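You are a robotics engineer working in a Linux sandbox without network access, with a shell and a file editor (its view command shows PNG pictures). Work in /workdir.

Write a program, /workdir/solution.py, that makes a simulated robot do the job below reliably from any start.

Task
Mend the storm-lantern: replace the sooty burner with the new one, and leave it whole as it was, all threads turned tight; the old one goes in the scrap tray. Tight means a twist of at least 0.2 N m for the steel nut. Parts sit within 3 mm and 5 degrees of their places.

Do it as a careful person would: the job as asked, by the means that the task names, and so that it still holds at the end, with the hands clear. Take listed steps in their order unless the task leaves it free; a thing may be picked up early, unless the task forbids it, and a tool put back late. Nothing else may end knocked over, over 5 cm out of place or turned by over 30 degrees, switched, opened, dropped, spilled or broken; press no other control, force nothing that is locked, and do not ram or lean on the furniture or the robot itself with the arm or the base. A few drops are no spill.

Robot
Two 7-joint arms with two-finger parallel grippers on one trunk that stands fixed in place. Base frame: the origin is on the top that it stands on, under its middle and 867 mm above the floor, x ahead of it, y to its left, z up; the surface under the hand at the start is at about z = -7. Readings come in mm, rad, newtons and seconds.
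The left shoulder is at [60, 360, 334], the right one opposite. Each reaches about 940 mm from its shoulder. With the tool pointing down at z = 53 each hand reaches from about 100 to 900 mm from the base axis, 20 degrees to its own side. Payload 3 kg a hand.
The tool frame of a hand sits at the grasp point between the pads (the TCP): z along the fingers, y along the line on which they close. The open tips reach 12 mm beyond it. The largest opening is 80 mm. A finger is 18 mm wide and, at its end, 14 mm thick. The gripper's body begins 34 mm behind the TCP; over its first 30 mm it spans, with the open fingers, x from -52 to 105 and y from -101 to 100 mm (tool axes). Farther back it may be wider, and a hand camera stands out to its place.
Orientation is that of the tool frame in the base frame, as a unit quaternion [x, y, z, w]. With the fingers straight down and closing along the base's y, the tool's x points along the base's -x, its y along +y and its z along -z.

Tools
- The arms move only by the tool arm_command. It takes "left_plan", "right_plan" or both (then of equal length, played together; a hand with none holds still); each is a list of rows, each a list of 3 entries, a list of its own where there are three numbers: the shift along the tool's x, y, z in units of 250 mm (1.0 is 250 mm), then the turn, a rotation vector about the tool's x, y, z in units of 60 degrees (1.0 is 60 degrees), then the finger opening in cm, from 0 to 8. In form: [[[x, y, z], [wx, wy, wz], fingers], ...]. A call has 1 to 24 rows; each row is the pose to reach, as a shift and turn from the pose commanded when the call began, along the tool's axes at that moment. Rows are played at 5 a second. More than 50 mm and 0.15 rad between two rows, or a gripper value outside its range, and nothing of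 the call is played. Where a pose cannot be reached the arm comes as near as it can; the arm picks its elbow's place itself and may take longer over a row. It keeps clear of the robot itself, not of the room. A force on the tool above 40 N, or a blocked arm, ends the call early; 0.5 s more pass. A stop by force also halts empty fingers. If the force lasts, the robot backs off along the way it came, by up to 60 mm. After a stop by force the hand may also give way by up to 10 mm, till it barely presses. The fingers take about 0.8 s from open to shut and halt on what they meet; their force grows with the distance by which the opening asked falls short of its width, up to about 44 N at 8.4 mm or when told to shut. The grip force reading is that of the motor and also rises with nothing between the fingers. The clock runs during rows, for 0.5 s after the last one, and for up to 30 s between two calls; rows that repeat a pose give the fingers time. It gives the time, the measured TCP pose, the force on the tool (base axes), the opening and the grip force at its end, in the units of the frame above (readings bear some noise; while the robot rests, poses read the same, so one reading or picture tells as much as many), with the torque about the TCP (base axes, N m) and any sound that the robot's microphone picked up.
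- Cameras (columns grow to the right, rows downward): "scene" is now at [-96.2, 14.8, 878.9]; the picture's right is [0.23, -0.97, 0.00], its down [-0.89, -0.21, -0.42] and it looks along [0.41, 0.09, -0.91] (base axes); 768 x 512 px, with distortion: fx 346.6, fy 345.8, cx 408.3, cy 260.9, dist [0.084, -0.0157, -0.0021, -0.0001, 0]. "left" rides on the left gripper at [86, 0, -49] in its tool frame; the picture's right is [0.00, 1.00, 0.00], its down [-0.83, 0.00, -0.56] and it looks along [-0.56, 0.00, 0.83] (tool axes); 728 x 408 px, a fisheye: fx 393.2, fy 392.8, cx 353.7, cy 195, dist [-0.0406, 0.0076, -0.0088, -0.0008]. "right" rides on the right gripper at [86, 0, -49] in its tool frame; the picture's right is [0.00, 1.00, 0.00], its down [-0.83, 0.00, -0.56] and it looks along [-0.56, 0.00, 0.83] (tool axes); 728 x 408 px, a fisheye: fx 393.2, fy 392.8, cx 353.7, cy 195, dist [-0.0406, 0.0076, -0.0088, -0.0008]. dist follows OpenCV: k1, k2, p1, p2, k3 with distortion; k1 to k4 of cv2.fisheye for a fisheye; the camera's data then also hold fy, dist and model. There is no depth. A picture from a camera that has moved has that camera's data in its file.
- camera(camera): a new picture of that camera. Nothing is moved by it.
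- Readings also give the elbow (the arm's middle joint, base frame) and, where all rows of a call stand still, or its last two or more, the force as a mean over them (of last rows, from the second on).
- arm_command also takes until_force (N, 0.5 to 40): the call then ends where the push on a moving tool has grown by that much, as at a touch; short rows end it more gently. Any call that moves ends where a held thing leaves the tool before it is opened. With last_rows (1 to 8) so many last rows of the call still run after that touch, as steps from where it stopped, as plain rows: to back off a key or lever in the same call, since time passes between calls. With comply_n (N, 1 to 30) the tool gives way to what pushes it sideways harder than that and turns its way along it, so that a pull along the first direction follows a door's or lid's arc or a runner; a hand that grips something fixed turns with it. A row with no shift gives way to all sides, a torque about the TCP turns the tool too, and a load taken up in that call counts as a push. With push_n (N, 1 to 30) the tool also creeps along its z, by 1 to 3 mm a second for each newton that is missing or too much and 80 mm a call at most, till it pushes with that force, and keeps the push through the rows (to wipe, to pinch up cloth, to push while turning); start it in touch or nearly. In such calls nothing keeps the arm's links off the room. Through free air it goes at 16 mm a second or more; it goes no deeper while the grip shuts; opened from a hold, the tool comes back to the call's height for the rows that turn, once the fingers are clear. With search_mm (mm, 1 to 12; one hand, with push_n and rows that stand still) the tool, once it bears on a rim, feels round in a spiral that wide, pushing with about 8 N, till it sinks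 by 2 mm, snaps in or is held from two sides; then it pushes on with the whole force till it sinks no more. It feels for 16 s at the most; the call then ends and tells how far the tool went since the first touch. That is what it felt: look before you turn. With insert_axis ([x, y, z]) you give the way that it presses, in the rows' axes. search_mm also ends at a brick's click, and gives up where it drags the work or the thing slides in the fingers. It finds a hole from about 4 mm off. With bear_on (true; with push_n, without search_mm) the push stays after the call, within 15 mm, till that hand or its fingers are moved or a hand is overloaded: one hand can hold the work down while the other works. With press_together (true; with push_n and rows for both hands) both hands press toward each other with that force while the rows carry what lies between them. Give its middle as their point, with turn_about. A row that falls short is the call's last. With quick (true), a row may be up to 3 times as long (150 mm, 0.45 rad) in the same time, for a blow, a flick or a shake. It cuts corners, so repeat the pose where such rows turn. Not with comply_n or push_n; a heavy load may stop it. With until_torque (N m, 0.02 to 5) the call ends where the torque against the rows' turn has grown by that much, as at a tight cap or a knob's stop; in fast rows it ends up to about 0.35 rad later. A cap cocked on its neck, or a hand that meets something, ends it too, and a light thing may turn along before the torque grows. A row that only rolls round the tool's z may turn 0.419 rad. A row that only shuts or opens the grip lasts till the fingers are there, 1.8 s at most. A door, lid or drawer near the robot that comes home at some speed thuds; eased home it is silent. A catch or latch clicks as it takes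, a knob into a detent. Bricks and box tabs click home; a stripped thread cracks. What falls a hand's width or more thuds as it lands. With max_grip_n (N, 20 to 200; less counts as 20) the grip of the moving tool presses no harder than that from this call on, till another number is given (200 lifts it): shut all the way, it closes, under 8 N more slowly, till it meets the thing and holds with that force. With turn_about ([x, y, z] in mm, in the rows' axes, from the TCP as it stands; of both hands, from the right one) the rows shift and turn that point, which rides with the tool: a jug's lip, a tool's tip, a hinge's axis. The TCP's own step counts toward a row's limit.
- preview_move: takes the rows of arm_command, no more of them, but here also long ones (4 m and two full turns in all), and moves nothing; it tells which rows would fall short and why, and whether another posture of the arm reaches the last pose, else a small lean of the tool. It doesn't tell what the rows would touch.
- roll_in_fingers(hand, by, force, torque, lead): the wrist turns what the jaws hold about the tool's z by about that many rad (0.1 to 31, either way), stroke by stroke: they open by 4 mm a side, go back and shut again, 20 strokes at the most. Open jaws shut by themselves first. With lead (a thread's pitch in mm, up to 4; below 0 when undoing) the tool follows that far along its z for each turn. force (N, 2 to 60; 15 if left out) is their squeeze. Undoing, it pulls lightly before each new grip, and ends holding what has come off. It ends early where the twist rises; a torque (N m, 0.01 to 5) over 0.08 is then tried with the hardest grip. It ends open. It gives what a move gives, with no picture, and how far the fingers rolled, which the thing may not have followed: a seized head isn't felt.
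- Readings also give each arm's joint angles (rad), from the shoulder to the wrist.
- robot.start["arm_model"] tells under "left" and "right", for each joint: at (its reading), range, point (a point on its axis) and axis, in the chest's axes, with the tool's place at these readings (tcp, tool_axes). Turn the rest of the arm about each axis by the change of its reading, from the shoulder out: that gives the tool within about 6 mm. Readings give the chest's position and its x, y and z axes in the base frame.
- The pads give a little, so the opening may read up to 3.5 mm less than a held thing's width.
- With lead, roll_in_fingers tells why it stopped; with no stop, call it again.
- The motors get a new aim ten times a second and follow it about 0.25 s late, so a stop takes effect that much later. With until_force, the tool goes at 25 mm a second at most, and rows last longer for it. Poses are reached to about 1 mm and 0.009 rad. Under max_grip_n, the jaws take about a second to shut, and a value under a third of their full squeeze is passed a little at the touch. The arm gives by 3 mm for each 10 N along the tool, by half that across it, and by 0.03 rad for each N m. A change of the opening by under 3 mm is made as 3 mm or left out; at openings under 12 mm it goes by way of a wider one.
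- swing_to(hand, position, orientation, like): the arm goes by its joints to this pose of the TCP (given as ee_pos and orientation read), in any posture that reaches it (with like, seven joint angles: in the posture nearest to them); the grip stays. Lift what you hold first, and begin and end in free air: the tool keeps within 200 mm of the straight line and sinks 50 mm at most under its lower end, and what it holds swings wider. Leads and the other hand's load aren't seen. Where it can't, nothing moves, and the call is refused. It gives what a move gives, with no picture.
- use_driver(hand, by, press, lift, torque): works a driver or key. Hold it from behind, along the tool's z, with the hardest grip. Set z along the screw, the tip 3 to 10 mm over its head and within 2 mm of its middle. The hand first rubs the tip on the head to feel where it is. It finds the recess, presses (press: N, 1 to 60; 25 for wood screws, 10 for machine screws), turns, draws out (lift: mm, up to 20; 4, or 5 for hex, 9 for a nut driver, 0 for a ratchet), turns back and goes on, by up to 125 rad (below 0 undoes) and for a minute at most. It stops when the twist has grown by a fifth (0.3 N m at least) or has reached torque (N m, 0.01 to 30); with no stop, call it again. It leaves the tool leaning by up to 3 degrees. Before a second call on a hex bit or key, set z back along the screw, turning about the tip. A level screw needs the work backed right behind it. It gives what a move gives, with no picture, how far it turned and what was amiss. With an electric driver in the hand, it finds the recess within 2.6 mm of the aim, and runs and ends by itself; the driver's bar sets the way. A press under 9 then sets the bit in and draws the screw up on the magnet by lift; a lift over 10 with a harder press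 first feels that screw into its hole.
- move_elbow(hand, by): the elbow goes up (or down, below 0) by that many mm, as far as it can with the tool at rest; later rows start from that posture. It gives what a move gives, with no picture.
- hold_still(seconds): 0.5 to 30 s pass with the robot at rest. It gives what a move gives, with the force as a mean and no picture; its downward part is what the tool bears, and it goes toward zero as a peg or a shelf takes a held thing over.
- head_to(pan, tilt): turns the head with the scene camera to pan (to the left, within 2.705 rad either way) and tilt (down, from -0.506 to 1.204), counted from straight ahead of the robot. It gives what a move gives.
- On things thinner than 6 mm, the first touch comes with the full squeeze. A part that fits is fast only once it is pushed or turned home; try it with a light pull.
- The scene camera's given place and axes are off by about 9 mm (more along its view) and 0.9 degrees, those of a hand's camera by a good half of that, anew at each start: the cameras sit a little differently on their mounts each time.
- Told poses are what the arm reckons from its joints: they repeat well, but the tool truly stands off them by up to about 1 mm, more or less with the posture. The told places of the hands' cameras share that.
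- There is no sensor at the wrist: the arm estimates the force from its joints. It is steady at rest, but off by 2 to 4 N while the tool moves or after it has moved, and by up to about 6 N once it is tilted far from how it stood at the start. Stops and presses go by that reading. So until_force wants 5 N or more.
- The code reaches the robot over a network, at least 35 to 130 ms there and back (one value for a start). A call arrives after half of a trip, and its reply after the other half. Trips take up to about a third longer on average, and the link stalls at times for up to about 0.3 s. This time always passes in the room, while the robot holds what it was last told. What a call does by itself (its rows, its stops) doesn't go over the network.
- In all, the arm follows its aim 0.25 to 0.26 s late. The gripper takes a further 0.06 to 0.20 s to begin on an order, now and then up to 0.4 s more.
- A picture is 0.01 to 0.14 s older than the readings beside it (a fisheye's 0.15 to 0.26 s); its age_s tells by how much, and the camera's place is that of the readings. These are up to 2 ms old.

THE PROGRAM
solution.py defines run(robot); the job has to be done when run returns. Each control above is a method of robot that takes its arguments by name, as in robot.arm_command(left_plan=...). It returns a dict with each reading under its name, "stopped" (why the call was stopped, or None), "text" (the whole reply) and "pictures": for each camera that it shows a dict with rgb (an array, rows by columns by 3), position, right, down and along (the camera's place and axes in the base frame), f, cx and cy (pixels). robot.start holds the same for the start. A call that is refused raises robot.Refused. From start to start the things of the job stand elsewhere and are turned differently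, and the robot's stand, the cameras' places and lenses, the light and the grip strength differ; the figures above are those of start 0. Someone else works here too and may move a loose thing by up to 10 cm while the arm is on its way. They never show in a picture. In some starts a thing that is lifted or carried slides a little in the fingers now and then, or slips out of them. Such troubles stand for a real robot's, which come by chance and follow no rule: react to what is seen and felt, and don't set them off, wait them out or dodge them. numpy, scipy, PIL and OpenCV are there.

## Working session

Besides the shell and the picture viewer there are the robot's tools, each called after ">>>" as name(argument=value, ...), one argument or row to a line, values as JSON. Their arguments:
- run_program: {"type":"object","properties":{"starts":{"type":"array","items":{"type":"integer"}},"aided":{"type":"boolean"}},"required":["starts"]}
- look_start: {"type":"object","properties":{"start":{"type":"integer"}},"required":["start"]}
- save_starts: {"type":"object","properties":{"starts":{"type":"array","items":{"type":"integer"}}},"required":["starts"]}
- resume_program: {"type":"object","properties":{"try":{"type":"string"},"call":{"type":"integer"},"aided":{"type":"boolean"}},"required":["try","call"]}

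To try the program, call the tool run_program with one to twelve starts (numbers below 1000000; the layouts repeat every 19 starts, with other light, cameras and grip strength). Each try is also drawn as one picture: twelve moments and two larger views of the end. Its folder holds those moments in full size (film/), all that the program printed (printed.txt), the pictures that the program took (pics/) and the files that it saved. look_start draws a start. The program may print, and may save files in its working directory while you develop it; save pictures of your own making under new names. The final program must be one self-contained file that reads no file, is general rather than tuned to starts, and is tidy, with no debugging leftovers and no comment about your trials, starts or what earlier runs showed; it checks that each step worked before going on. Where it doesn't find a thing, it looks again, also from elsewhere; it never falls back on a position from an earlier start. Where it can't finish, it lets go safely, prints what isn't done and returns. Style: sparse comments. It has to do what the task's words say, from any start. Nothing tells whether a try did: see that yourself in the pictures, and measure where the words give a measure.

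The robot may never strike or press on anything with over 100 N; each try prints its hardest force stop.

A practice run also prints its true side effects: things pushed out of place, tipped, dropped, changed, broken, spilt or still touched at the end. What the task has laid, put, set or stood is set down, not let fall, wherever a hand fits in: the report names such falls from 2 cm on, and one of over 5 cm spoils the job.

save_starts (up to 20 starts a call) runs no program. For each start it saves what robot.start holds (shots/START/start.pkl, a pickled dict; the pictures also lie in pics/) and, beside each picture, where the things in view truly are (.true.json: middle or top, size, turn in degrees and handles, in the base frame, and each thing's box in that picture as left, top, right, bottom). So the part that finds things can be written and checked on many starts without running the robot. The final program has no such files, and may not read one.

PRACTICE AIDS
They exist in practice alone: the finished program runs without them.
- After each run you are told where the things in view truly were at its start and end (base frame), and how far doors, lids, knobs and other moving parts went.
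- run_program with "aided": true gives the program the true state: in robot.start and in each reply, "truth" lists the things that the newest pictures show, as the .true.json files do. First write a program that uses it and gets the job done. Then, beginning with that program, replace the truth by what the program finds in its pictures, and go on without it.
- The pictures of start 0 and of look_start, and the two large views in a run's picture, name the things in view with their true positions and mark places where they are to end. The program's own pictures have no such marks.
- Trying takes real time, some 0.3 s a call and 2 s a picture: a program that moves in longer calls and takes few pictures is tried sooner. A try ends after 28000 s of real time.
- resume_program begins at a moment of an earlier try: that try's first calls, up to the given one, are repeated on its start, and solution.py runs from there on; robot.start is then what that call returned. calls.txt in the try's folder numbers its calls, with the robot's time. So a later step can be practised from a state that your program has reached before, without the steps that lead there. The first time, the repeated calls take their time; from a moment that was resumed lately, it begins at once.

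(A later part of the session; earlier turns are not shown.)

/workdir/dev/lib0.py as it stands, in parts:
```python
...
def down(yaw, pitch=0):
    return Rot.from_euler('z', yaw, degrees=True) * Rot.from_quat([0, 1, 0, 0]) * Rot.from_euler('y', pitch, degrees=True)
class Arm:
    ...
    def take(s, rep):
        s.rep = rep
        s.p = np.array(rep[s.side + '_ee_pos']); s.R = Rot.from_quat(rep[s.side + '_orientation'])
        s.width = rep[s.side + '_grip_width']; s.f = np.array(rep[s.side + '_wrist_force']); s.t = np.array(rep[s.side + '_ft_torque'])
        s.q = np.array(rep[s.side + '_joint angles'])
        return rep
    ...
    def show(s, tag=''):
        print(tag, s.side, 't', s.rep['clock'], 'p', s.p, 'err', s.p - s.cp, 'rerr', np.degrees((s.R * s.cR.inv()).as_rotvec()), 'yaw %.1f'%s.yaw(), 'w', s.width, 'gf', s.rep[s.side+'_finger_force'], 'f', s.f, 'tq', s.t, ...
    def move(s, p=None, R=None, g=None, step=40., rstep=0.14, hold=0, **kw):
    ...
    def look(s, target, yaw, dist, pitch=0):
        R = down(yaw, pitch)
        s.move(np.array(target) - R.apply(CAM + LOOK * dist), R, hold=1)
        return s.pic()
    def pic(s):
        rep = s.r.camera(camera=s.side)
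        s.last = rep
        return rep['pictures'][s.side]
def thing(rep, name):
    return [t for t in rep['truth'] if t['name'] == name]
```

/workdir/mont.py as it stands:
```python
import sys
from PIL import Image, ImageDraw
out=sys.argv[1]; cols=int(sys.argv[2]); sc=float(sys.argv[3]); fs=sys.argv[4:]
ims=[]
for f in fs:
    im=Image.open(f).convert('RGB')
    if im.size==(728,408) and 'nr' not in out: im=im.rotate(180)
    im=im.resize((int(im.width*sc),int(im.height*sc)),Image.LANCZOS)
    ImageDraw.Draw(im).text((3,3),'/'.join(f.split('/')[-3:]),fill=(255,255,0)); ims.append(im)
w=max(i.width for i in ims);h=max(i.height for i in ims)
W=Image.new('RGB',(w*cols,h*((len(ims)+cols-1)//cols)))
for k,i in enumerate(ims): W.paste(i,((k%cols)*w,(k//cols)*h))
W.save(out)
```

View /workdir/v/a.png

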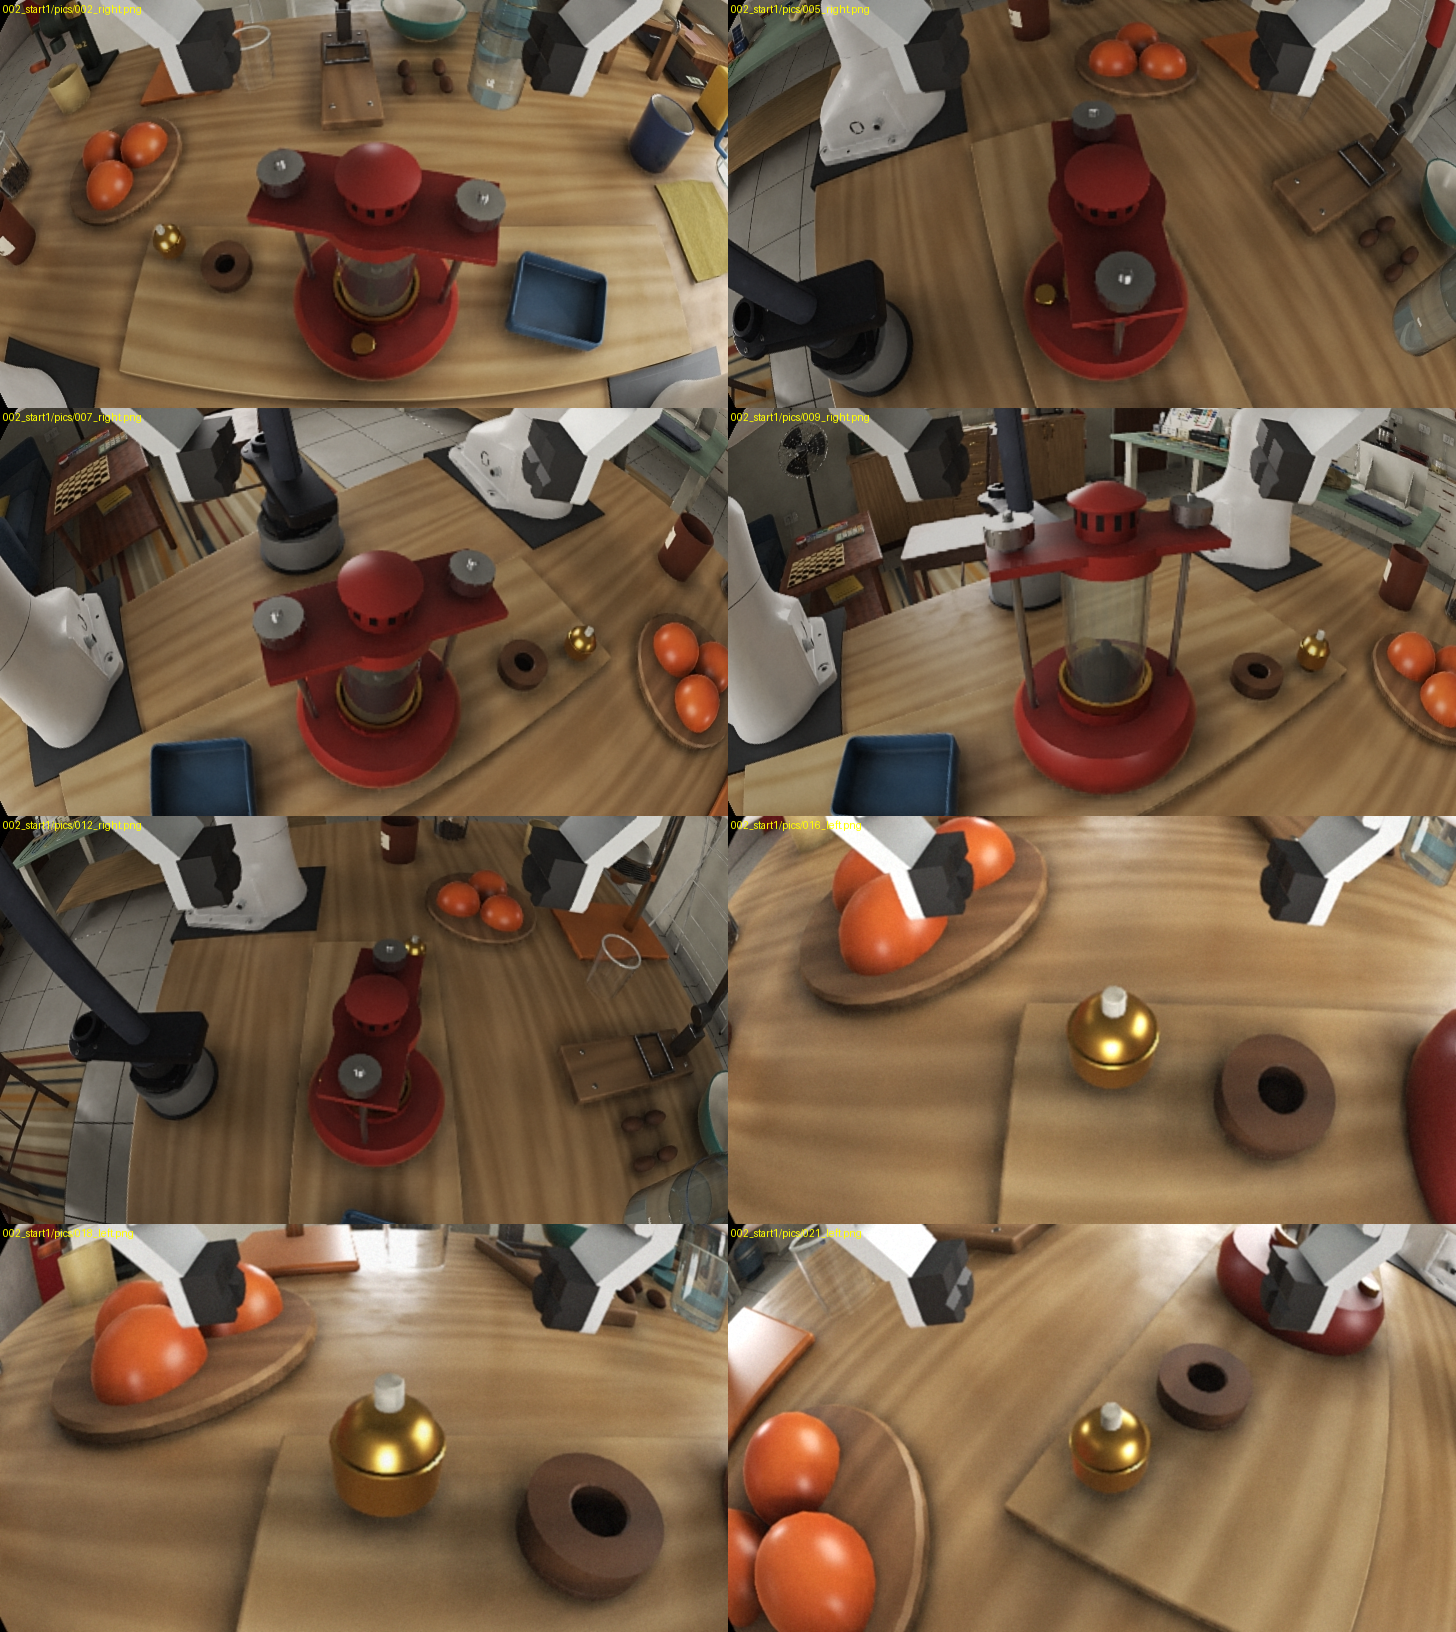

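```bash
cd /workdir && cat > crop.py <<'E'
import sys
from PIL import Image
# crop.py out cols scale file:x0,y0,x1,y1 ... (coordinates in the 180-rotated hand picture)
out=sys.argv[1]; cols=int(sys.argv[2]); sc=float(sys.argv[3]); ims=[]
for a in sys.argv[4:]:
    f,b=a.split(':'); im=Image.open(f).convert('RGB')
    if im.size==(728,408): im=im.rotate(180)
    im=im.crop(tuple(map(int,b.split(',')))); ims.append(im.resize((int(im.width*sc),int(im.height*sc)),Image.BICUBIC))
w=max(i.width for i in ims);h=max(i.height for i in ims)
W=Image.new('RGB',(w*cols,h*((len(ims)+cols-1)//cols)))
for k,i in enumerate(ims): W.paste(i,((k%cols)*w,(k//cols)*h))
W.save(out)
E
P=runs/002_start1/pics; python3 crop.py v/a.png 2 2.6 $P/009_right.png:240,50,520,220 $P/009_right.png:240,210,520,390 $P/002_right.png:235,120,515,290 $P/021_left.png:80,0,360,170; cat $P/002_right.json
```

```text
{"position": [118.6, -29.6, 348.8], "right": [-0.0, 1.0, 0.0023], "down": [0.827, -0.0013, 0.5622], "along": [0.5622, 0.0019, -0.827], "f": 393.2, "cx": 353.7, "cy": 195.0, "fy": 392.8, "dist": [-0.0406, 0.0076, -0.0088, -0.0008], "model": "fisheye", "age_s": 0.163}
```

View /workdir/v/a.png

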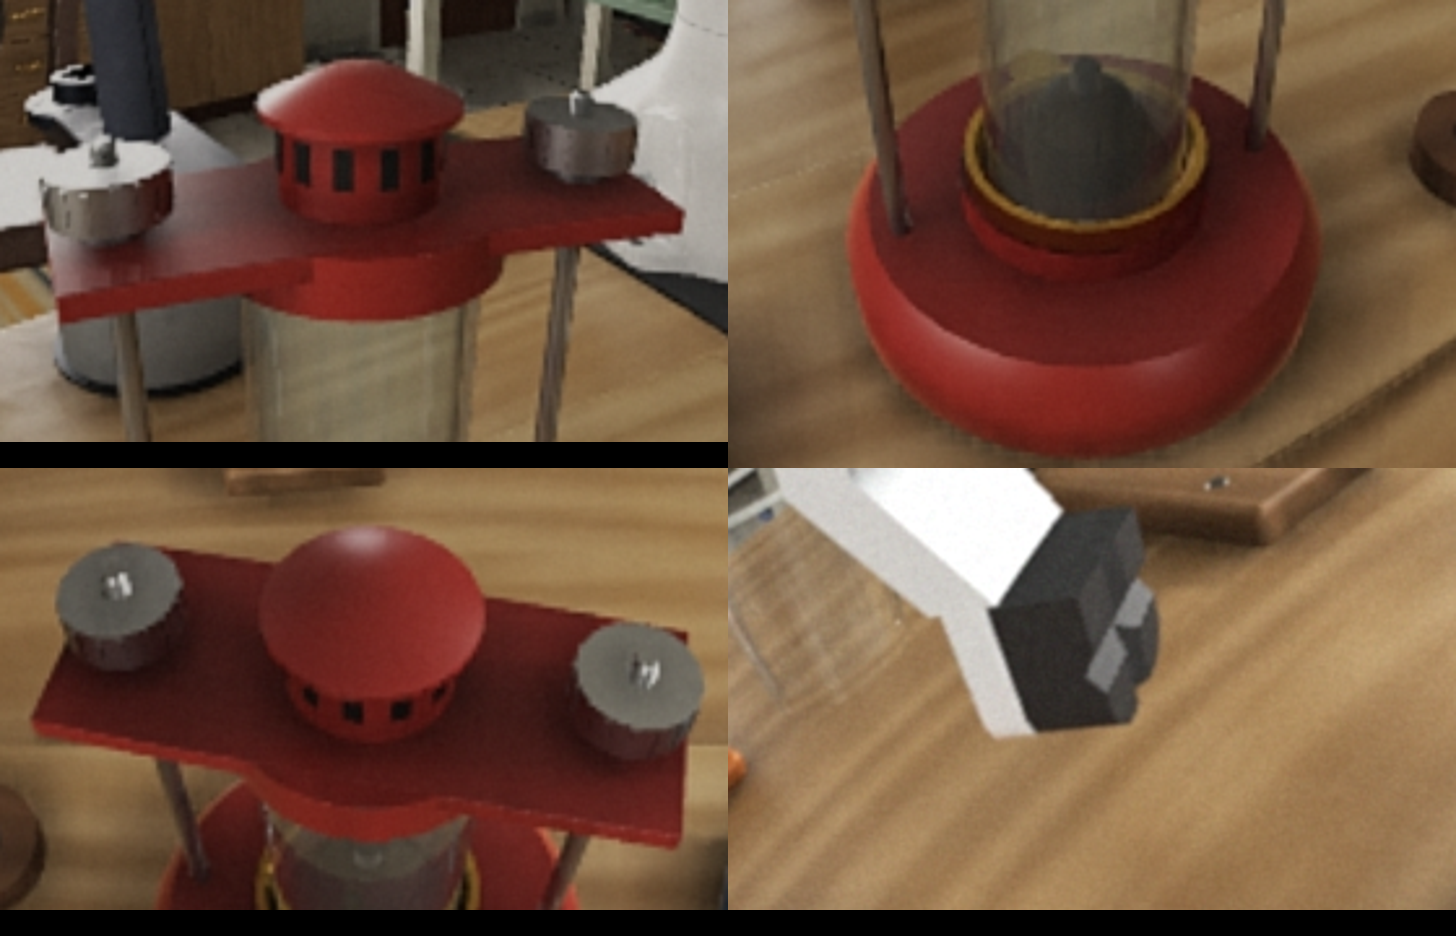

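```bash
cd /workdir && cat >> dev/lib0.py <<'E'
def tr(rep, *names):
    for t in rep['truth']:
        if any(n in t['name'] for n in names): print('     T', t['name'], t.get('centre'), 'yaw', t.get('yaw'), 'tilt', t.get('tilt'), t.get('foot_top_z'))
def extra(rep):
    skip=('clock','left_','right_','chest','head ','left joints','right joints')
    print('     X', [l for l in rep['text'].split('\n') if not l.startswith(skip)])
E
cat > dev/e2.py <<'E'
def run(robot):
    L, R = Arm(robot, 'left'), Arm(robot, 'right')
    tank = thing(robot.start, 'red lantern tank')[0]
    c = np.array(tank['centre']); yaw = tank['yaw'] + 90
    nuts = [np.array(t['centre']) for t in thing(robot.start, 'steel nut')]
    L.move([430, 150, 330], down(0))
    R.move(R=down(90))
    R.look([430, 150, 390], 90, 300, -55.8)
    for y in (-45, -90, -180, -270):
        L.move(R=down(y), hold=1); R.pic()
    L.move(R=down(-135)); L.move([450, 400, 400], down(0))
    R.move([400, -200, 350], down(90))
    n = nuts[1]
    R.move(n + [0, 0, 60], down(yaw), g=40)
    R.move(n + [0, 0, 7]); R.pic()
    R.move(g=20, hold=2); R.pic(); tr(R.rep, 'steel nut', 'tank')
    for k in range(1, 7):
        R.move(R=down(yaw + 30 * k)); tr(R.rep, 'steel nut', 'tank'); extra(R.rep)
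    rep = R.take(robot.roll_in_fingers(hand='right', by=-6.28, lead=-1.0)); R.show('roll'); extra(rep); tr(rep, 'steel nut', 'tank'); R.pic(); tr(R.last, 'steel nut', 'tank')
    rep = R.take(robot.roll_in_fingers(hand='right', by=-12.56, lead=-1.0)); R.show('roll'); extra(rep); tr(rep, 'steel nut', 'tank'); R.pic()
E
cat dev/lib0.py dev/e2.py > solution.py
```

```text
(no output)
```

>>> run_program(
  starts=[1],
  aided=true,
)

```text
start 1: the program ran to its end; ended at 48 s after 30 calls; force stops 1, the hardest at 50 N; side effects: none; picture: runs/003_start1/film.png
truly, at the start (base frame, mm): red lantern tank middle [248.0, -30.0, 99.0], turned -102.0 degrees; new burner middle [302.0, 185.0, 29.0], turned -39.0 degrees; glass chimney middle [248.0, -30.0, 110.0], turned -102.0 degrees; red lantern hood middle [248.0, -30.0, 179.0], turned -102.0 degrees; steel nut middle [259.0, 24.0, 179.0], turned -102.0 degrees; steel nut middle [237.0, -84.0, 179.0], turned -102.0 degrees; sooty burner middle [248.0, -30.0, 68.0], turned -102.0 degrees; scrap top [240.0, -207.0, 10.0], turned -110.0 degrees; filter tap middle [615.0, -541.0, 185.0], turned to 0.0 degrees (shut 0.0, open 90.0); nut cracker lever middle [660.0, 17.0, 204.0], turned to -75.0 degrees (shut -75.0, open 4.0); soda maker head middle [746.0, -306.0, 323.0], turned to 80.0 degrees (shut 0.0, open 80.0); pressing cup middle [647.0, 287.0, 199.0], slid to 82.0 (shut 0.0, open 82.0); filter top middle [754.0, -526.0, 347.0], turned -84.0 degrees; mug middle [472.0, -463.0, 43.0], turned -64.0 degrees; soda bottle middle [569.0, -204.0, 97.0], turned -84.0 degrees; gas button middle [801.0, -300.0, 332.0], slid to -0.0 (shut 0.0, open 5.0)
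truly, at the end (base frame, mm): red lantern tank middle [248.0, -30.0, 99.0], turned -102.0 degrees; new burner middle [302.0, 185.0, 29.0], turned -39.0 degrees; glass chimney middle [248.0, -30.0, 110.0], turned -102.0 degrees; red lantern hood middle [248.0, -30.0, 179.0], turned -102.0 degrees; steel nut middle [259.0, 24.0, 179.0], turned -102.0 degrees; steel nut middle [237.0, -84.0, 179.0], turned -102.0 degrees; sooty burner middle [248.0, -30.0, 68.0], turned -102.0 degrees; scrap top [240.0, -207.0, 10.0], turned -110.0 degrees; lantern work board middle [247.0, -82.0, 2.0], turned -90.0 degrees; scrap tray middle [240.0, -207.0, 17.0], turned -110.0 degrees; burner stand middle [282.0, 118.0, 14.0], turned -90.0 degrees; pressing cup middle [647.0, 287.0, 199.0], slid to 82.0 (shut 0.0, open 82.0); soda bottle middle [569.0, -204.0, 97.0], turned -84.0 degrees; orange half middle [450.0, 364.0, 28.0], turned -84.0 degrees; pecan middle [571.0, -78.0, 8.0], turned -4.0 degrees; orange half middle [389.0, 320.0, 28.0], turned -84.0 degrees
truly, parts that move: filter tap turns from 0 (shut) to 90 (open) degrees: 0 at the start, 0 to 0 on the way, 0 at the end; nut cracker lever turns from -75 (shut) to 4 (open) degrees: -75 at the start, -75 to -75 on the way, -75 at the end; soda maker head turns from 0 (shut) to 80 (open) degrees: 80 at the start, 80 to 80 on the way, 80 at the end; pressing cup slides from 0 (shut) to 82 (open) mm: 82 at the start, 82 to 82 on the way, 82 at the end; gas button slides from 0 (shut) to 5 (open) mm: -0 at the start, -0 to -0 on the way, -0 at the end
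 108.1 w 19.5 gf 0.1 f [ 1.1  0.2 -1.2] tq [0.01 0.11 0.05] stop None
     T red lantern tank [248.0, -30.0, 99.0] yaw -102.0 tilt 0 [6.0, 192.0]
     T steel nut [259.0, 24.0, 179.0] yaw -102.0 tilt 0 [172.0, 187.0]
     T steel nut [237.0, -84.0, 179.0] yaw -102.0 tilt 0 [172.0, 187.0]
     X ['stops so far: 1, the hardest at 50 N']
mv right t 41.3 p [237.  -82.5 206.7] err [ 0.2  0.8 -0.5] rerr [-0.04 -0.11  0.06] yaw 138.1 w 19.5 gf 0.2 f [ 0.9  2.1 -0.8] tq [-0.16  0.14  0.  ] stop None
     T red lantern tank [248.0, -30.0, 99.0] yaw -102.0 tilt 0 [6.0, 192.0]
     T steel nut [259.0, 24.0, 179.0] yaw -102.0 tilt 0 [172.0, 187.0]
     T steel nut [237.0, -84.0, 179.0] yaw -102.0 tilt 0 [172.0, 187.0]
     X ['stops so far: 1, the hardest at 50 N']
mv right t 42.7 p [236.9 -82.6 206.3] err [ 0.1  0.7 -0.9] rerr [-0.2   0.25  0.07] yaw 168.1 w 19.5 gf 0.1 f [-0.2  1.2 -1.8] tq [-0.09 -0.01  0.01] stop None
     T red lantern tank [248.0, -30.0, 99.0] yaw -102.0 tilt 0 [6.0, 192.0]
     T steel nut [259.0, 24.0, 179.0] yaw -102.0 tilt 0 [172.0, 187.0]
     T steel nut [237.0, -84.0, 179.0] yaw -102.0 tilt 0 [172.0, 187.0]
     X ['stops so far: 1, the hardest at 50 N']
roll right t 45.7 p [236.8 -82.6 206.2] err [ 0.   0.7 -1. ] rerr [-0.2   0.25  0.07] yaw 168.1 w 0.0 gf 27.7 f [-0.2  1.  -1.7] tq [-0.08 -0.01  0.01] stop the jaws are shut, and hold nothing
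     X ['stops so far: 1, the hardest at 50 N', 'fingers rolled: 0.0', 'strokes: 0', 'stopped: the jaws are shut, and hold nothing']
     T red lantern tank [248.0, -30.0, 99.0] yaw -102.0 tilt 0 [6.0, 192.0]
     T steel nut [259.0, 24.0, 179.0] yaw -102.0 tilt 0 [172.0, 187.0]
     T steel nut [237.0, -84.0, 179.0] yaw -102.0 tilt 0 [172.0, 187.0]
     T red lantern tank [248.0, -30.0, 99.0] yaw -102.0 tilt 0 [6.0, 192.0]
     T steel nut [259.0, 24.0, 179.0] yaw -102.0 tilt 0 [172.0, 187.0]
     T steel nut [237.0, -84.0, 179.0] yaw -102.0 tilt 0 [172.0, 187.0]
roll right t 48.0 p [236.8 -82.6 206.2] err [ 0.   0.7 -1. ] rerr [-0.2   0.25  0.07] yaw 168.1 w 0.0 gf 27.4 f [-0.2  1.  -1.9] tq [-0.08 -0.01  0.01] stop the jaws are shut, and hold nothing
     X ['stops so far: 1, the hardest at 50 N', 'fingers rolled: 0.0', 'strokes: 0', 'stopped: the jaws are shut, and hold nothing']
     T red lantern tank [248.0, -30.0, 99.0] yaw -102.0 tilt 0 [6.0, 192.0]
     T steel nut [259.0, 24.0, 179.0] yaw -102.0 tilt 0 [172.0, 187.0]
     T steel nut [237.0, -84.0, 179.0] yaw -102.0 tilt 0 [172.0, 187.0]
```

```bash
cd /workdir && grep -v '^     [TX]' runs/003_start1/printed.txt | cut -c1-330 | sed -n 9,15p; ls runs/003_start1/pics/*.png; python3 mont.py v/a.png 2 1 $(ls runs/003_start1/pics/*_right.png | sed -n 2,7p)
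```

```text
mv left t 26.2 p [449.4 400.5 400.4] err [-0.6  0.5  0.4] rerr [-0.11 -0.23  0.  ] yaw 0.0 w 80.0 gf 0.1 f [-0.6 -1.2 -0.8] tq [ 0.04 -0.08 -0.08] stop None
mv right t 28.2 p [ 399.8 -200.2  349.9] err [-0.2 -0.2 -0.1] rerr [ 0.08  0.08 -0.16] yaw 89.8 w 80.0 gf 0.0 f [ 0.1 -0.2 -2.4] tq [0.03 0.05 0.09] stop None
mv right t 31.4 p [236.9 -83.9 238.9] err [-0.1  0.1 -0.1] rerr [-0.34  0.04 -0.29] yaw -12.3 w 40.0 gf 0.2 f [ 0.8  0.  -0.7] tq [0.05 0.07 0.04] stop None
STOP right t 32.5 p [236.8 -83.3 207.2] err [ -0.2   0.7 -31.8] rerr [-0.22  0.14 -0.06] yaw -12.1 w 39.7 gf 0.1 f [-0.7 -3.7  4.2] tq [ 0.1  -0.09 -0.11] stop stopped in row 2 (right hand): the force on the tool passed its limit at 50 N (the readings are from after the stop); the commanded pose is now the measured one
mv right t 34.2 p [236.6 -82.5 206.7] err [-0.2  0.8 -0.5] rerr [0. 0. 0.] yaw -12.1 w 19.5 gf 0.1 f [-0.9 -0.3 -0.1] tq [ 0.12 -0.05  0.02] stop None
mv right t 35.7 p [236.4 -82.4 206.7] err [-0.4  0.9 -0.5] rerr [-0.13  0.1   0.19] yaw 18.2 w 19.5 gf 0.0 f [ 0.8  1.1 -0.3] tq [-0.09  0.27 -0.05] stop None
mv right t 37.1 p [236.7 -82.2 206.6] err [-0.1  1.1 -0.6] rerr [-0.05  0.1   0.16] yaw 48.2 w 19.5 gf 0.1 f [ 0.8  0.  -0.7] tq [ 0.04  0.12 -0.01] stop None
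runs/003_start1/pics/000_left.png
runs/003_start1/pics/000_right.png
runs/003_start1/pics/000_scene.png
runs/003_start1/pics/005_right.png
runs/003_start1/pics/007_right.png
runs/003_start1/pics/009_right.png
runs/003_start1/pics/012_right.png
runs/003_start1/pics/014_right.png
runs/003_start1/pics/022_right.png
runs/003_start1/pics/025_right.png
runs/003_start1/pics/035_right.png
runs/003_start1/pics/037_right.png
```

View /workdir/v/a.png

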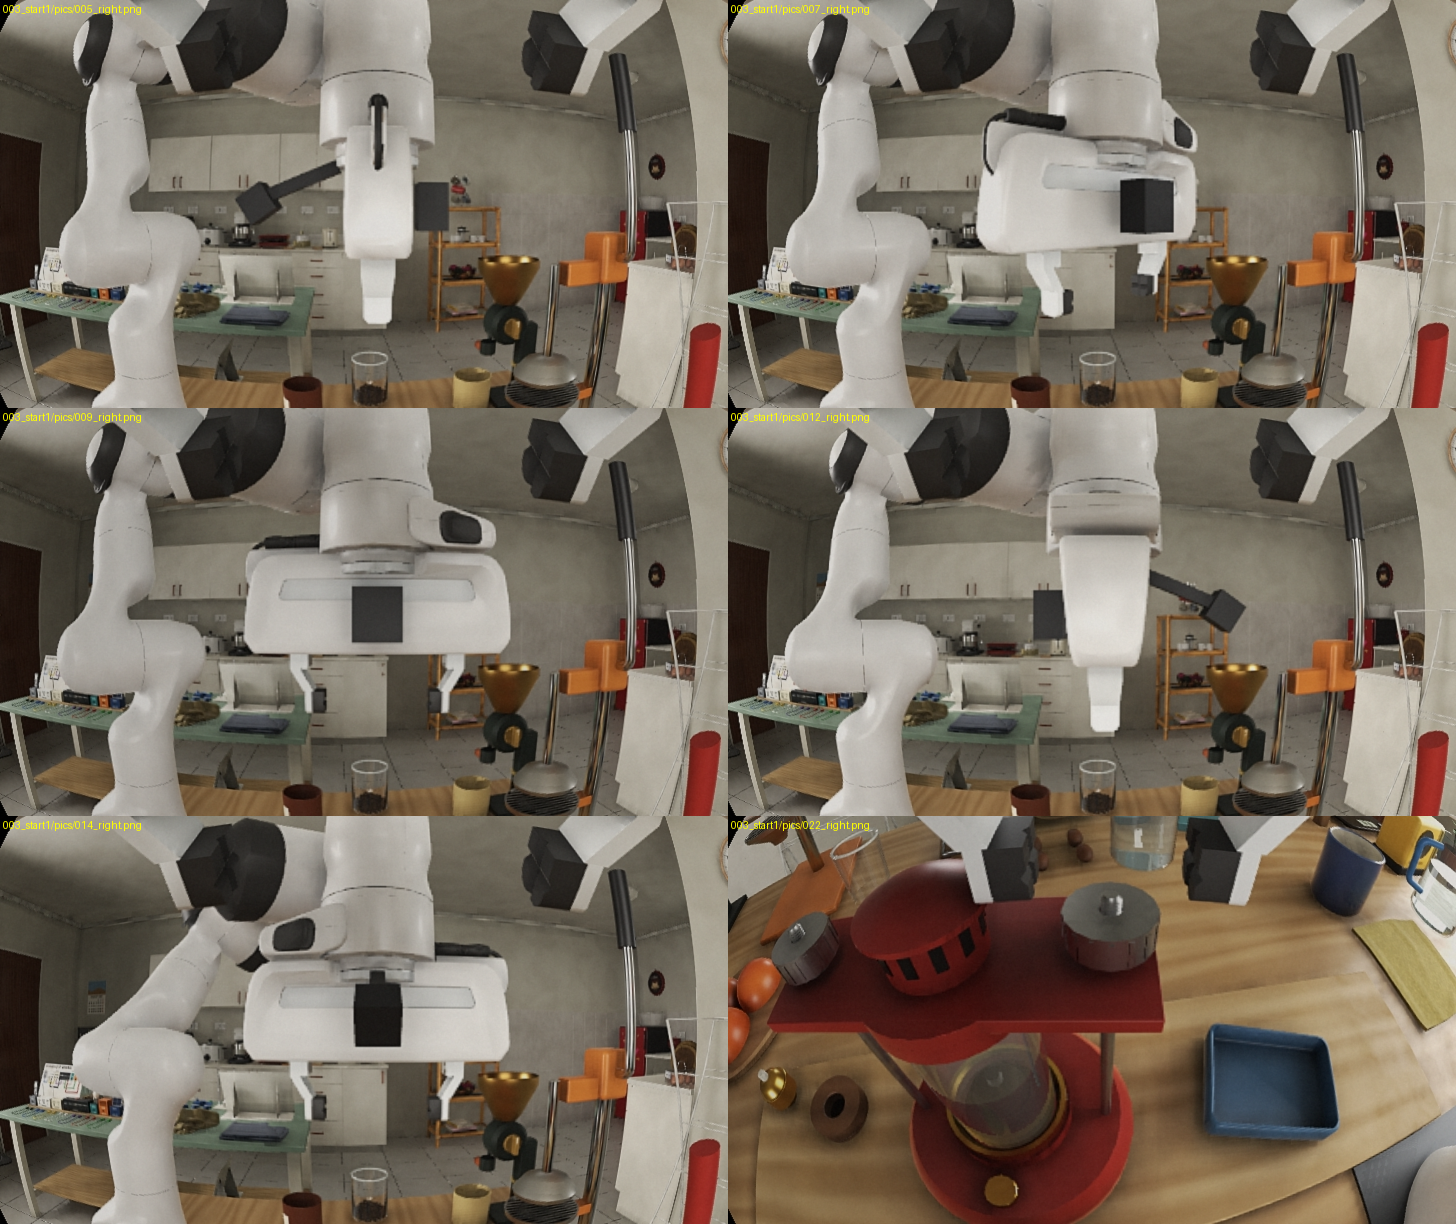

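```bash
cd /workdir && cat >> dev/lib0.py <<'E'
def brief(rep, *names):
    print('     T', ' | '.join('%s %s y%d t%d' % (t['name'][-6:], t.get('centre'), t.get('yaw'), t.get('tilt')) for t in rep['truth'] if any(n in t['name'] for n in names)))
E
cat > dev/e2.py <<'E'
def run(robot):
    L, R = Arm(robot, 'left'), Arm(robot, 'right')
    tank = thing(robot.start, 'red lantern tank')[0]
    c = np.array(tank['centre']); yaw = tank['yaw'] + 90
    nuts = [np.array(t['centre']) for t in thing(robot.start, 'steel nut')]
    n = nuts[1]
    R.move(n + [0, 0, 50], down(yaw+90), g=44)
    R.move(n + [0, 0, 8], until_force=10); R.pic()
    R.move(g=10, hold=2); R.pic(); brief(R.rep, 'steel nut', 'tank')
    for k in (2,4,6,8,12,20,45,90,135):
        R.move(R=down(yaw + 90 + k)); brief(R.rep, 'steel nut', 'tank')
    rep = R.take(robot.roll_in_fingers(hand='right', by=-6.28, lead=-1.0)); R.show('roll'); extra(rep); brief(rep, 'steel nut', 'tank'); R.pic(); brief(R.last, 'steel nut', 'tank')
    rep = R.take(robot.roll_in_fingers(hand='right', by=-12.56, lead=-1.0)); R.show('roll'); extra(rep); brief(rep, 'steel nut', 'tank'); R.pic()
    print(' '*1500)
E
cat dev/lib0.py dev/e2.py > solution.py
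```

```text
(no output)
```

>>> run_program(
  starts=[1],
  aided=true,
)

```text
start 1: the program ran to its end; ended at 127 s after 18 calls; force stops 0; side effects: pl nut1 is still touched; picture: runs/004_start1/film.png
truly, at the start (base frame, mm): red lantern tank middle [248.0, -30.0, 99.0], turned -102.0 degrees; new burner middle [302.0, 185.0, 29.0], turned -39.0 degrees; glass chimney middle [248.0, -30.0, 110.0], turned -102.0 degrees; red lantern hood middle [248.0, -30.0, 179.0], turned -102.0 degrees; steel nut middle [259.0, 24.0, 179.0], turned -102.0 degrees; steel nut middle [237.0, -84.0, 179.0], turned -102.0 degrees; sooty burner middle [248.0, -30.0, 68.0], turned -102.0 degrees; scrap top [240.0, -207.0, 10.0], turned -110.0 degrees; filter tap middle [615.0, -541.0, 185.0], turned to 0.0 degrees (shut 0.0, open 90.0); nut cracker lever middle [660.0, 17.0, 204.0], turned to -75.0 degrees (shut -75.0, open 4.0); soda maker head middle [746.0, -306.0, 323.0], turned to 80.0 degrees (shut 0.0, open 80.0); pressing cup middle [647.0, 287.0, 199.0], slid to 82.0 (shut 0.0, open 82.0); filter top middle [754.0, -526.0, 347.0], turned -84.0 degrees; mug middle [472.0, -463.0, 43.0], turned -64.0 degrees; soda bottle middle [569.0, -204.0, 97.0], turned -84.0 degrees; gas button middle [801.0, -300.0, 332.0], slid to -0.0 (shut 0.0, open 5.0)
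truly, at the end (base frame, mm): red lantern tank middle [249.0, -62.0, 99.0], turned -111.0 degrees; new burner middle [302.0, 186.0, 29.0], turned -39.0 degrees; glass chimney middle [249.0, -62.0, 110.0], turned -111.0 degrees; red lantern hood middle [249.0, -62.0, 179.0], turned -110.0 degrees; steel nut middle [269.0, -11.0, 179.0], turned -110.0 degrees; steel nut middle [229.0, -113.0, 181.0], turned -12.0 degrees; sooty burner middle [245.0, -65.0, 74.0], turned -75.0 degrees; scrap top [240.0, -207.0, 10.0], turned -110.0 degrees; lantern work board middle [247.0, -82.0, 2.0], turned -90.0 degrees; scrap tray middle [240.0, -207.0, 17.0], turned -110.0 degrees; burner stand middle [282.0, 118.0, 14.0], turned -90.0 degrees; nut cracker lever middle [660.0, 17.0, 204.0], turned to -75.0 degrees (shut -75.0, open 4.0); pressing cup middle [647.0, 287.0, 199.0], slid to 82.0 (shut 0.0, open 82.0); soda bottle middle [569.0, -204.0, 97.0], turned -84.0 degrees; pecan middle [571.0, -78.0, 8.0], turned -4.0 degrees; pecan middle [576.0, -133.0, 8.0], turned -4.0 degrees
truly, parts that move: filter tap turns from 0 (shut) to 90 (open) degrees: 0 at the start, 0 to 0 on the way, 0 at the end; nut cracker lever turns from -75 (shut) to 4 (open) degrees: -75 at the start, -75 to -75 on the way, -75 at the end; soda maker head turns from 0 (shut) to 80 (open) degrees: 80 at the start, 80 to 80 on the way, 80 at the end; pressing cup slides from 0 (shut) to 82 (open) mm: 82 at the start, 82 to 82 on the way, 82 at the end; gas button slides from 0 (shut) to 5 (open) mm: -0 at the start, -0 to -0 on the way, -0 at the end
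[-0.2   0.04  0.1 ] stop None
     T n tank [248.0, -31.0, 99.0] y-102 t0 | el nut [259.0, 23.0, 179.0] y-102 t0 | el nut [237.0, -84.0, 179.0] y33 t0
roll right t 79.6 p [237.1 -87.9 188.7] err [ 0.1 -3.9  1.7] rerr [-0.41  0.13 60.56] yaw -86.4 w 41.6 gf 0.1 f [ 0.1  1.2 -1.9] tq [-0.03  0.03 -0.02] stop None
     X ['fingers rolled: -6.283', 'strokes: 6']
     T n tank [247.0, -35.0, 99.0] y-101 t0 | el nut [257.0, 19.0, 179.0] y-101 t0 | el nut [237.0, -90.0, 180.0] y30 t0
     T n tank [247.0, -35.0, 99.0] y-101 t0 | el nut [257.0, 19.0, 179.0] y-101 t0 | el nut [237.0, -90.0, 180.0] y30 t0
roll right t 127.0 p [244.1 -96.  191.5] err [  7.1 -12.    4.5] rerr [-0.22 -0.07 18.7 ] yaw -128.3 w 0.0 gf 14.9 f [ 1.4  0.9 -0.6] tq [ 0.25 -0.02 -0.02] stop the grip shut on nothing
     X ['fingers rolled: -5.533', 'strokes: 3', 'stopped: the grip shut on nothing']
     T n tank [249.0, -62.0, 99.0] y-111 t0 | el nut [269.0, -11.0, 179.0] y-110 t0 | el nut [229.0, -113.0, 181.0] y-12 t0
```

```bash
cd /workdir && D=$(ls -d runs/* | tail -1); cut -c1-260 $D/printed.txt; python3 mont.py v/a.png 2 1 $(ls $D/pics/*_right.png | sed -n 2,7p)
```

```text
mv right t 2.9 p [236.4 -84.3 229. ] err [-0.6 -0.3  0. ] rerr [-0.14  0.18 -0.18] yaw 77.8 w 44.2 gf 0.0 f [-0.6  1.2 -1.5] tq [-0.1   0.07 -0.02] stop None
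mv right t 5.2 p [236.8 -84.1 187.8] err [-0.2 -0.1  0.8] rerr [-0.07  0.09 -0.34] yaw 77.7 w 44.2 gf 0.1 f [1.5 1.5 0.7] tq [-0.12  0.19  0.03] stop None
mv right t 6.9 p [236.8 -84.1 187.5] err [-0.2 -0.1  0.5] rerr [-0.07  0.09  0.23] yaw 78.2 w 25.9 gf 49.9 f [0.7 1.3 0.3] tq [-0.16  0.08  0.05] stop None
     T n tank [248.0, -30.0, 99.0] y-102 t0 | el nut [259.0, 24.0, 179.0] y-102 t0 | el nut [237.0, -84.0, 179.0] y-102 t0
mv right t 7.8 p [236.8 -84.1 187.5] err [-0.2 -0.1  0.5] rerr [-0.07  0.09 -0.55] yaw 79.4 w 25.9 gf 49.6 f [-0.2  0.2  0.5] tq [-0.08  0.05 -0.16] stop None
     T n tank [248.0, -30.0, 99.0] y-102 t0 | el nut [259.0, 24.0, 179.0] y-102 t0 | el nut [237.0, -84.0, 179.0] y-100 t0
mv right t 8.6 p [236.9 -84.1 187.5] err [-0.1 -0.1  0.5] rerr [-0.08  0.09 -0.19] yaw 81.8 w 25.9 gf 50.2 f [0.1 0.6 1.2] tq [-0.14  0.03 -0.14] stop None
     T n tank [248.0, -30.0, 99.0] y-102 t0 | el nut [259.0, 24.0, 179.0] y-102 t0 | el nut [237.0, -84.0, 179.0] y-98 t0
mv right t 9.4 p [236.9 -84.1 187.5] err [-0.1 -0.1  0.5] rerr [-0.08  0.09 -0.16] yaw 83.8 w 25.9 gf 49.8 f [0.2 0.6 1. ] tq [-0.1  -0.01 -0.06] stop None
     T n tank [248.0, -30.0, 99.0] y-102 t0 | el nut [259.0, 24.0, 179.0] y-102 t0 | el nut [237.0, -84.0, 179.0] y-96 t0
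mv right t 10.2 p [236.9 -84.1 187.5] err [-0.1 -0.1  0.5] rerr [-0.08  0.08 -0.13] yaw 85.9 w 25.9 gf 49.8 f [0.3 0.9 0.3] tq [-0.17  0.07  0.05] stop None
     T n tank [248.0, -30.0, 99.0] y-102 t0 | el nut [259.0, 24.0, 179.0] y-102 t0 | el nut [237.0, -84.0, 179.0] y-94 t0
mv right t 11.1 p [237.  -84.1 187.6] err [ 0.  -0.1  0.6] rerr [-0.08  0.08 -0.16] yaw 89.8 w 25.9 gf 49.6 f [-0.1  0.2 -0.4] tq [-0.05  0.12  0.1 ] stop None
     T n tank [248.0, -30.0, 99.0] y-102 t0 | el nut [259.0, 24.0, 179.0] y-102 t0 | el nut [237.0, -84.0, 179.0] y-90 t0
mv right t 11.8 p [237.  -84.1 187.6] err [ 0.  -0.1  0.6] rerr [-0.09  0.08 -0.13] yaw 97.9 w 25.9 gf 49.6 f [0.7 0.4 1.2] tq [ 0.02 -0.04 -0.06] stop None
     T n tank [248.0, -30.0, 99.0] y-102 t0 | el nut [259.0, 24.0, 179.0] y-102 t0 | el nut [237.0, -84.0, 179.0] y-82 t0
mv right t 13.3 p [237.3 -84.  187.6] err [0.3 0.  0.6] rerr [-0.05 -0.1   0.03] yaw 123.0 w 25.9 gf 49.4 f [ 0.5  1.1 -0.2] tq [-0.12  0.08  0.09] stop None
     T n tank [248.0, -30.0, 99.0] y-102 t0 | el nut [259.0, 24.0, 179.0] y-102 t0 | el nut [237.0, -84.0, 179.0] y-57 t0
mv right t 15.1 p [237.1 -83.9 187.8] err [0.1 0.1 0.8] rerr [-0.02 -0.23 -0.05] yaw 168.0 w 25.9 gf 50.2 f [ 2.9  0.3 -0.7] tq [-0.05 -0.02  0.05] stop None
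     T n tank [248.0, -31.0, 99.0] y-102 t0 | el nut [259.0, 23.0, 179.0] y-102 t0 | el nut [237.0, -84.0, 179.0] y-12 t0
mv right t 16.9 p [237.1 -83.5 187.6] err [0.1 0.5 0.6] rerr [-0.03  0.11  0.24] yaw -146.8 w 25.9 gf 50.0 f [0.6 1.2 1.5] tq [-0.2   0.04  0.1 ] stop None
     T n tank [248.0, -31.0, 99.0] y-102 t0 | el nut [259.0, 23.0, 179.0] y-102 t0 | el nut [237.0, -84.0, 179.0] y33 t0
roll right t 79.6 p [237.1 -87.9 188.7] err [ 0.1 -3.9  1.7] rerr [-0.41  0.13 60.56] yaw -86.4 w 41.6 gf 0.1 f [ 0.1  1.2 -1.9] tq [-0.03  0.03 -0.02] stop None
     X ['fingers rolled: -6.283', 'strokes: 6']
     T n tank [247.0, -35.0, 99.0] y-101 t0 | el nut [257.0, 19.0, 179.0] y-101 t0 | el nut [237.0, -90.0, 180.0] y30 t0
     T n tank [247.0, -35.0, 99.0] y-101 t0 | el nut [257.0, 19.0, 179.0] y-101 t0 | el nut [237.0, -90.0, 180.0] y30 t0
roll right t 127.0 p [244.1 -96.  191.5] err [  7.1 -12.    4.5] rerr [-0.22 -0.07 18.7 ] yaw -128.3 w 0.0 gf 14.9 f [ 1.4  0.9 -0.6] tq [ 0.25 -0.02 -0.02] stop the grip shut on nothing
     X ['fingers rolled: -5.533', 'strokes: 3', 'stopped: the grip shut on nothing']
     T n tank [249.0, -62.0, 99.0] y-111 t0 | el nut [269.0, -11.0, 179.0] y-110 t0 | el nut [229.0, -113.0, 181.0] y-12 t0
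                                                                                                                                                                                                                                                                    
```

View /workdir/v/a.png

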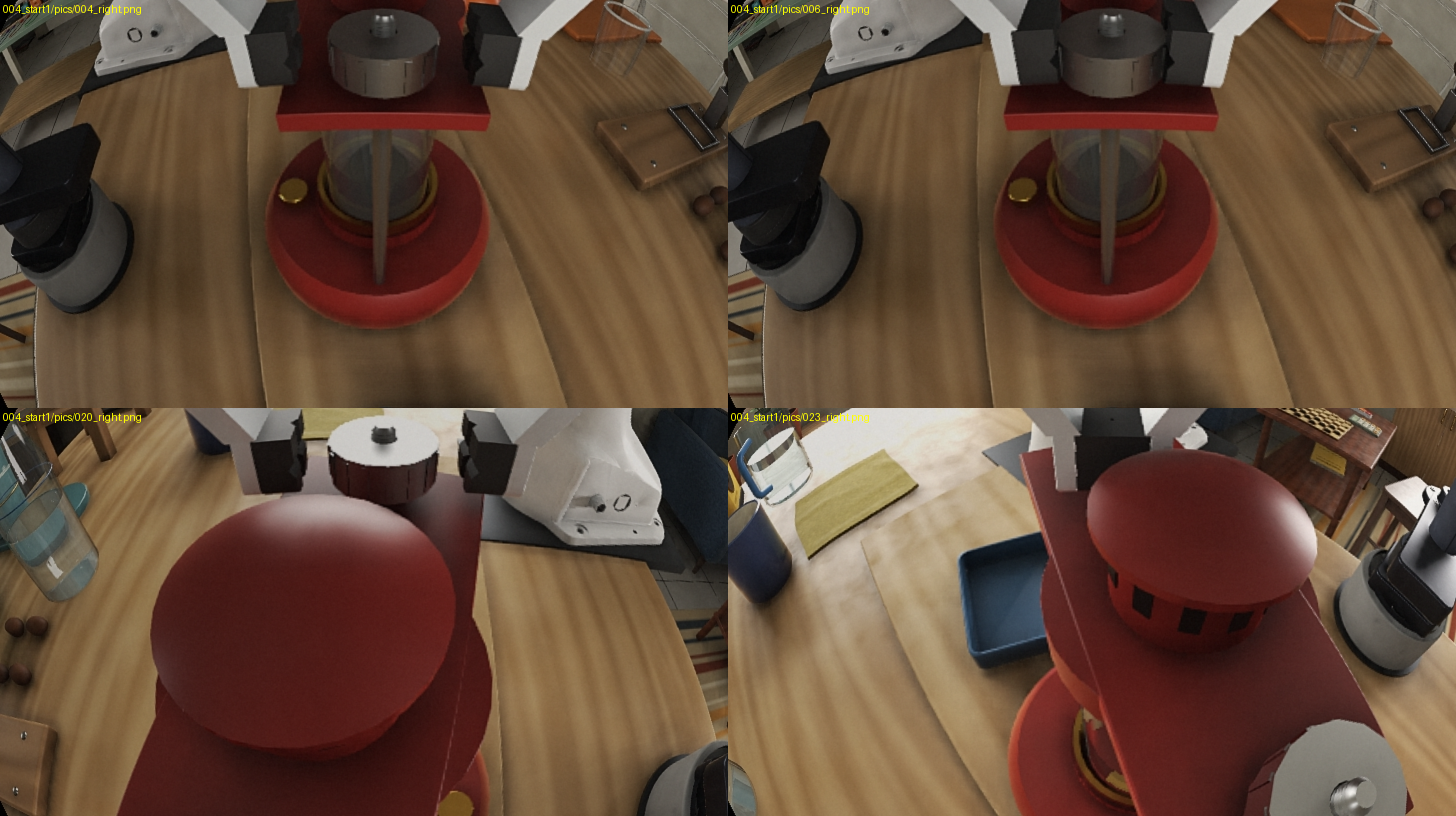

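```bash
cd /workdir && cat > dev/e2.py <<'E'
def run(robot):
    L, R = Arm(robot, 'left'), Arm(robot, 'right')
    tank = thing(robot.start, 'red lantern tank')[0]
    c = np.array(tank['centre']); yaw = tank['yaw'] + 90
    nuts = [np.array(t['centre']) for t in thing(robot.start, 'steel nut')]
    n = nuts[1] + [-0.4, 0.2, 8]
    R.move(n + [0, 0, 50], down(yaw+90), g=40)
    R.move(n, until_force=10)
    show = R.show; R.show = lambda t: show(t) if t != 'mv' else None
    for k in range(16):
        R.move(g=10, hold=1, max_grip_n=25)
        n = n + [0, 0, 0.5]
        try:
            R.move(n, down(yaw + 90 + 179.9), rstep=0.4)
        except robot.Refused as e:
            print('refused', e); R.move(n, down(yaw + 90 + 179.9))
        R.show('turned %d' % k); brief(R.rep, 'steel nut', 'tank')
        R.move(n + [0, 0, 3], step=1, hold=3); R.show('lift'); brief(R.rep, 'steel nut', 'tank')
        if k % 2: R.pic()
        R.move(n, step=1)
        R.move(g=40, hold=1); brief(R.rep, 'steel nut', 'tank')
        R.move(n + [0, 0, 30], step=15)
        R.move(R=down(yaw + 90), rstep=0.4)
        R.move(n, step=10)
    print(' '*1500)
E
cat dev/lib0.py dev/e2.py > solution.py
```

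```text
(no output)
```

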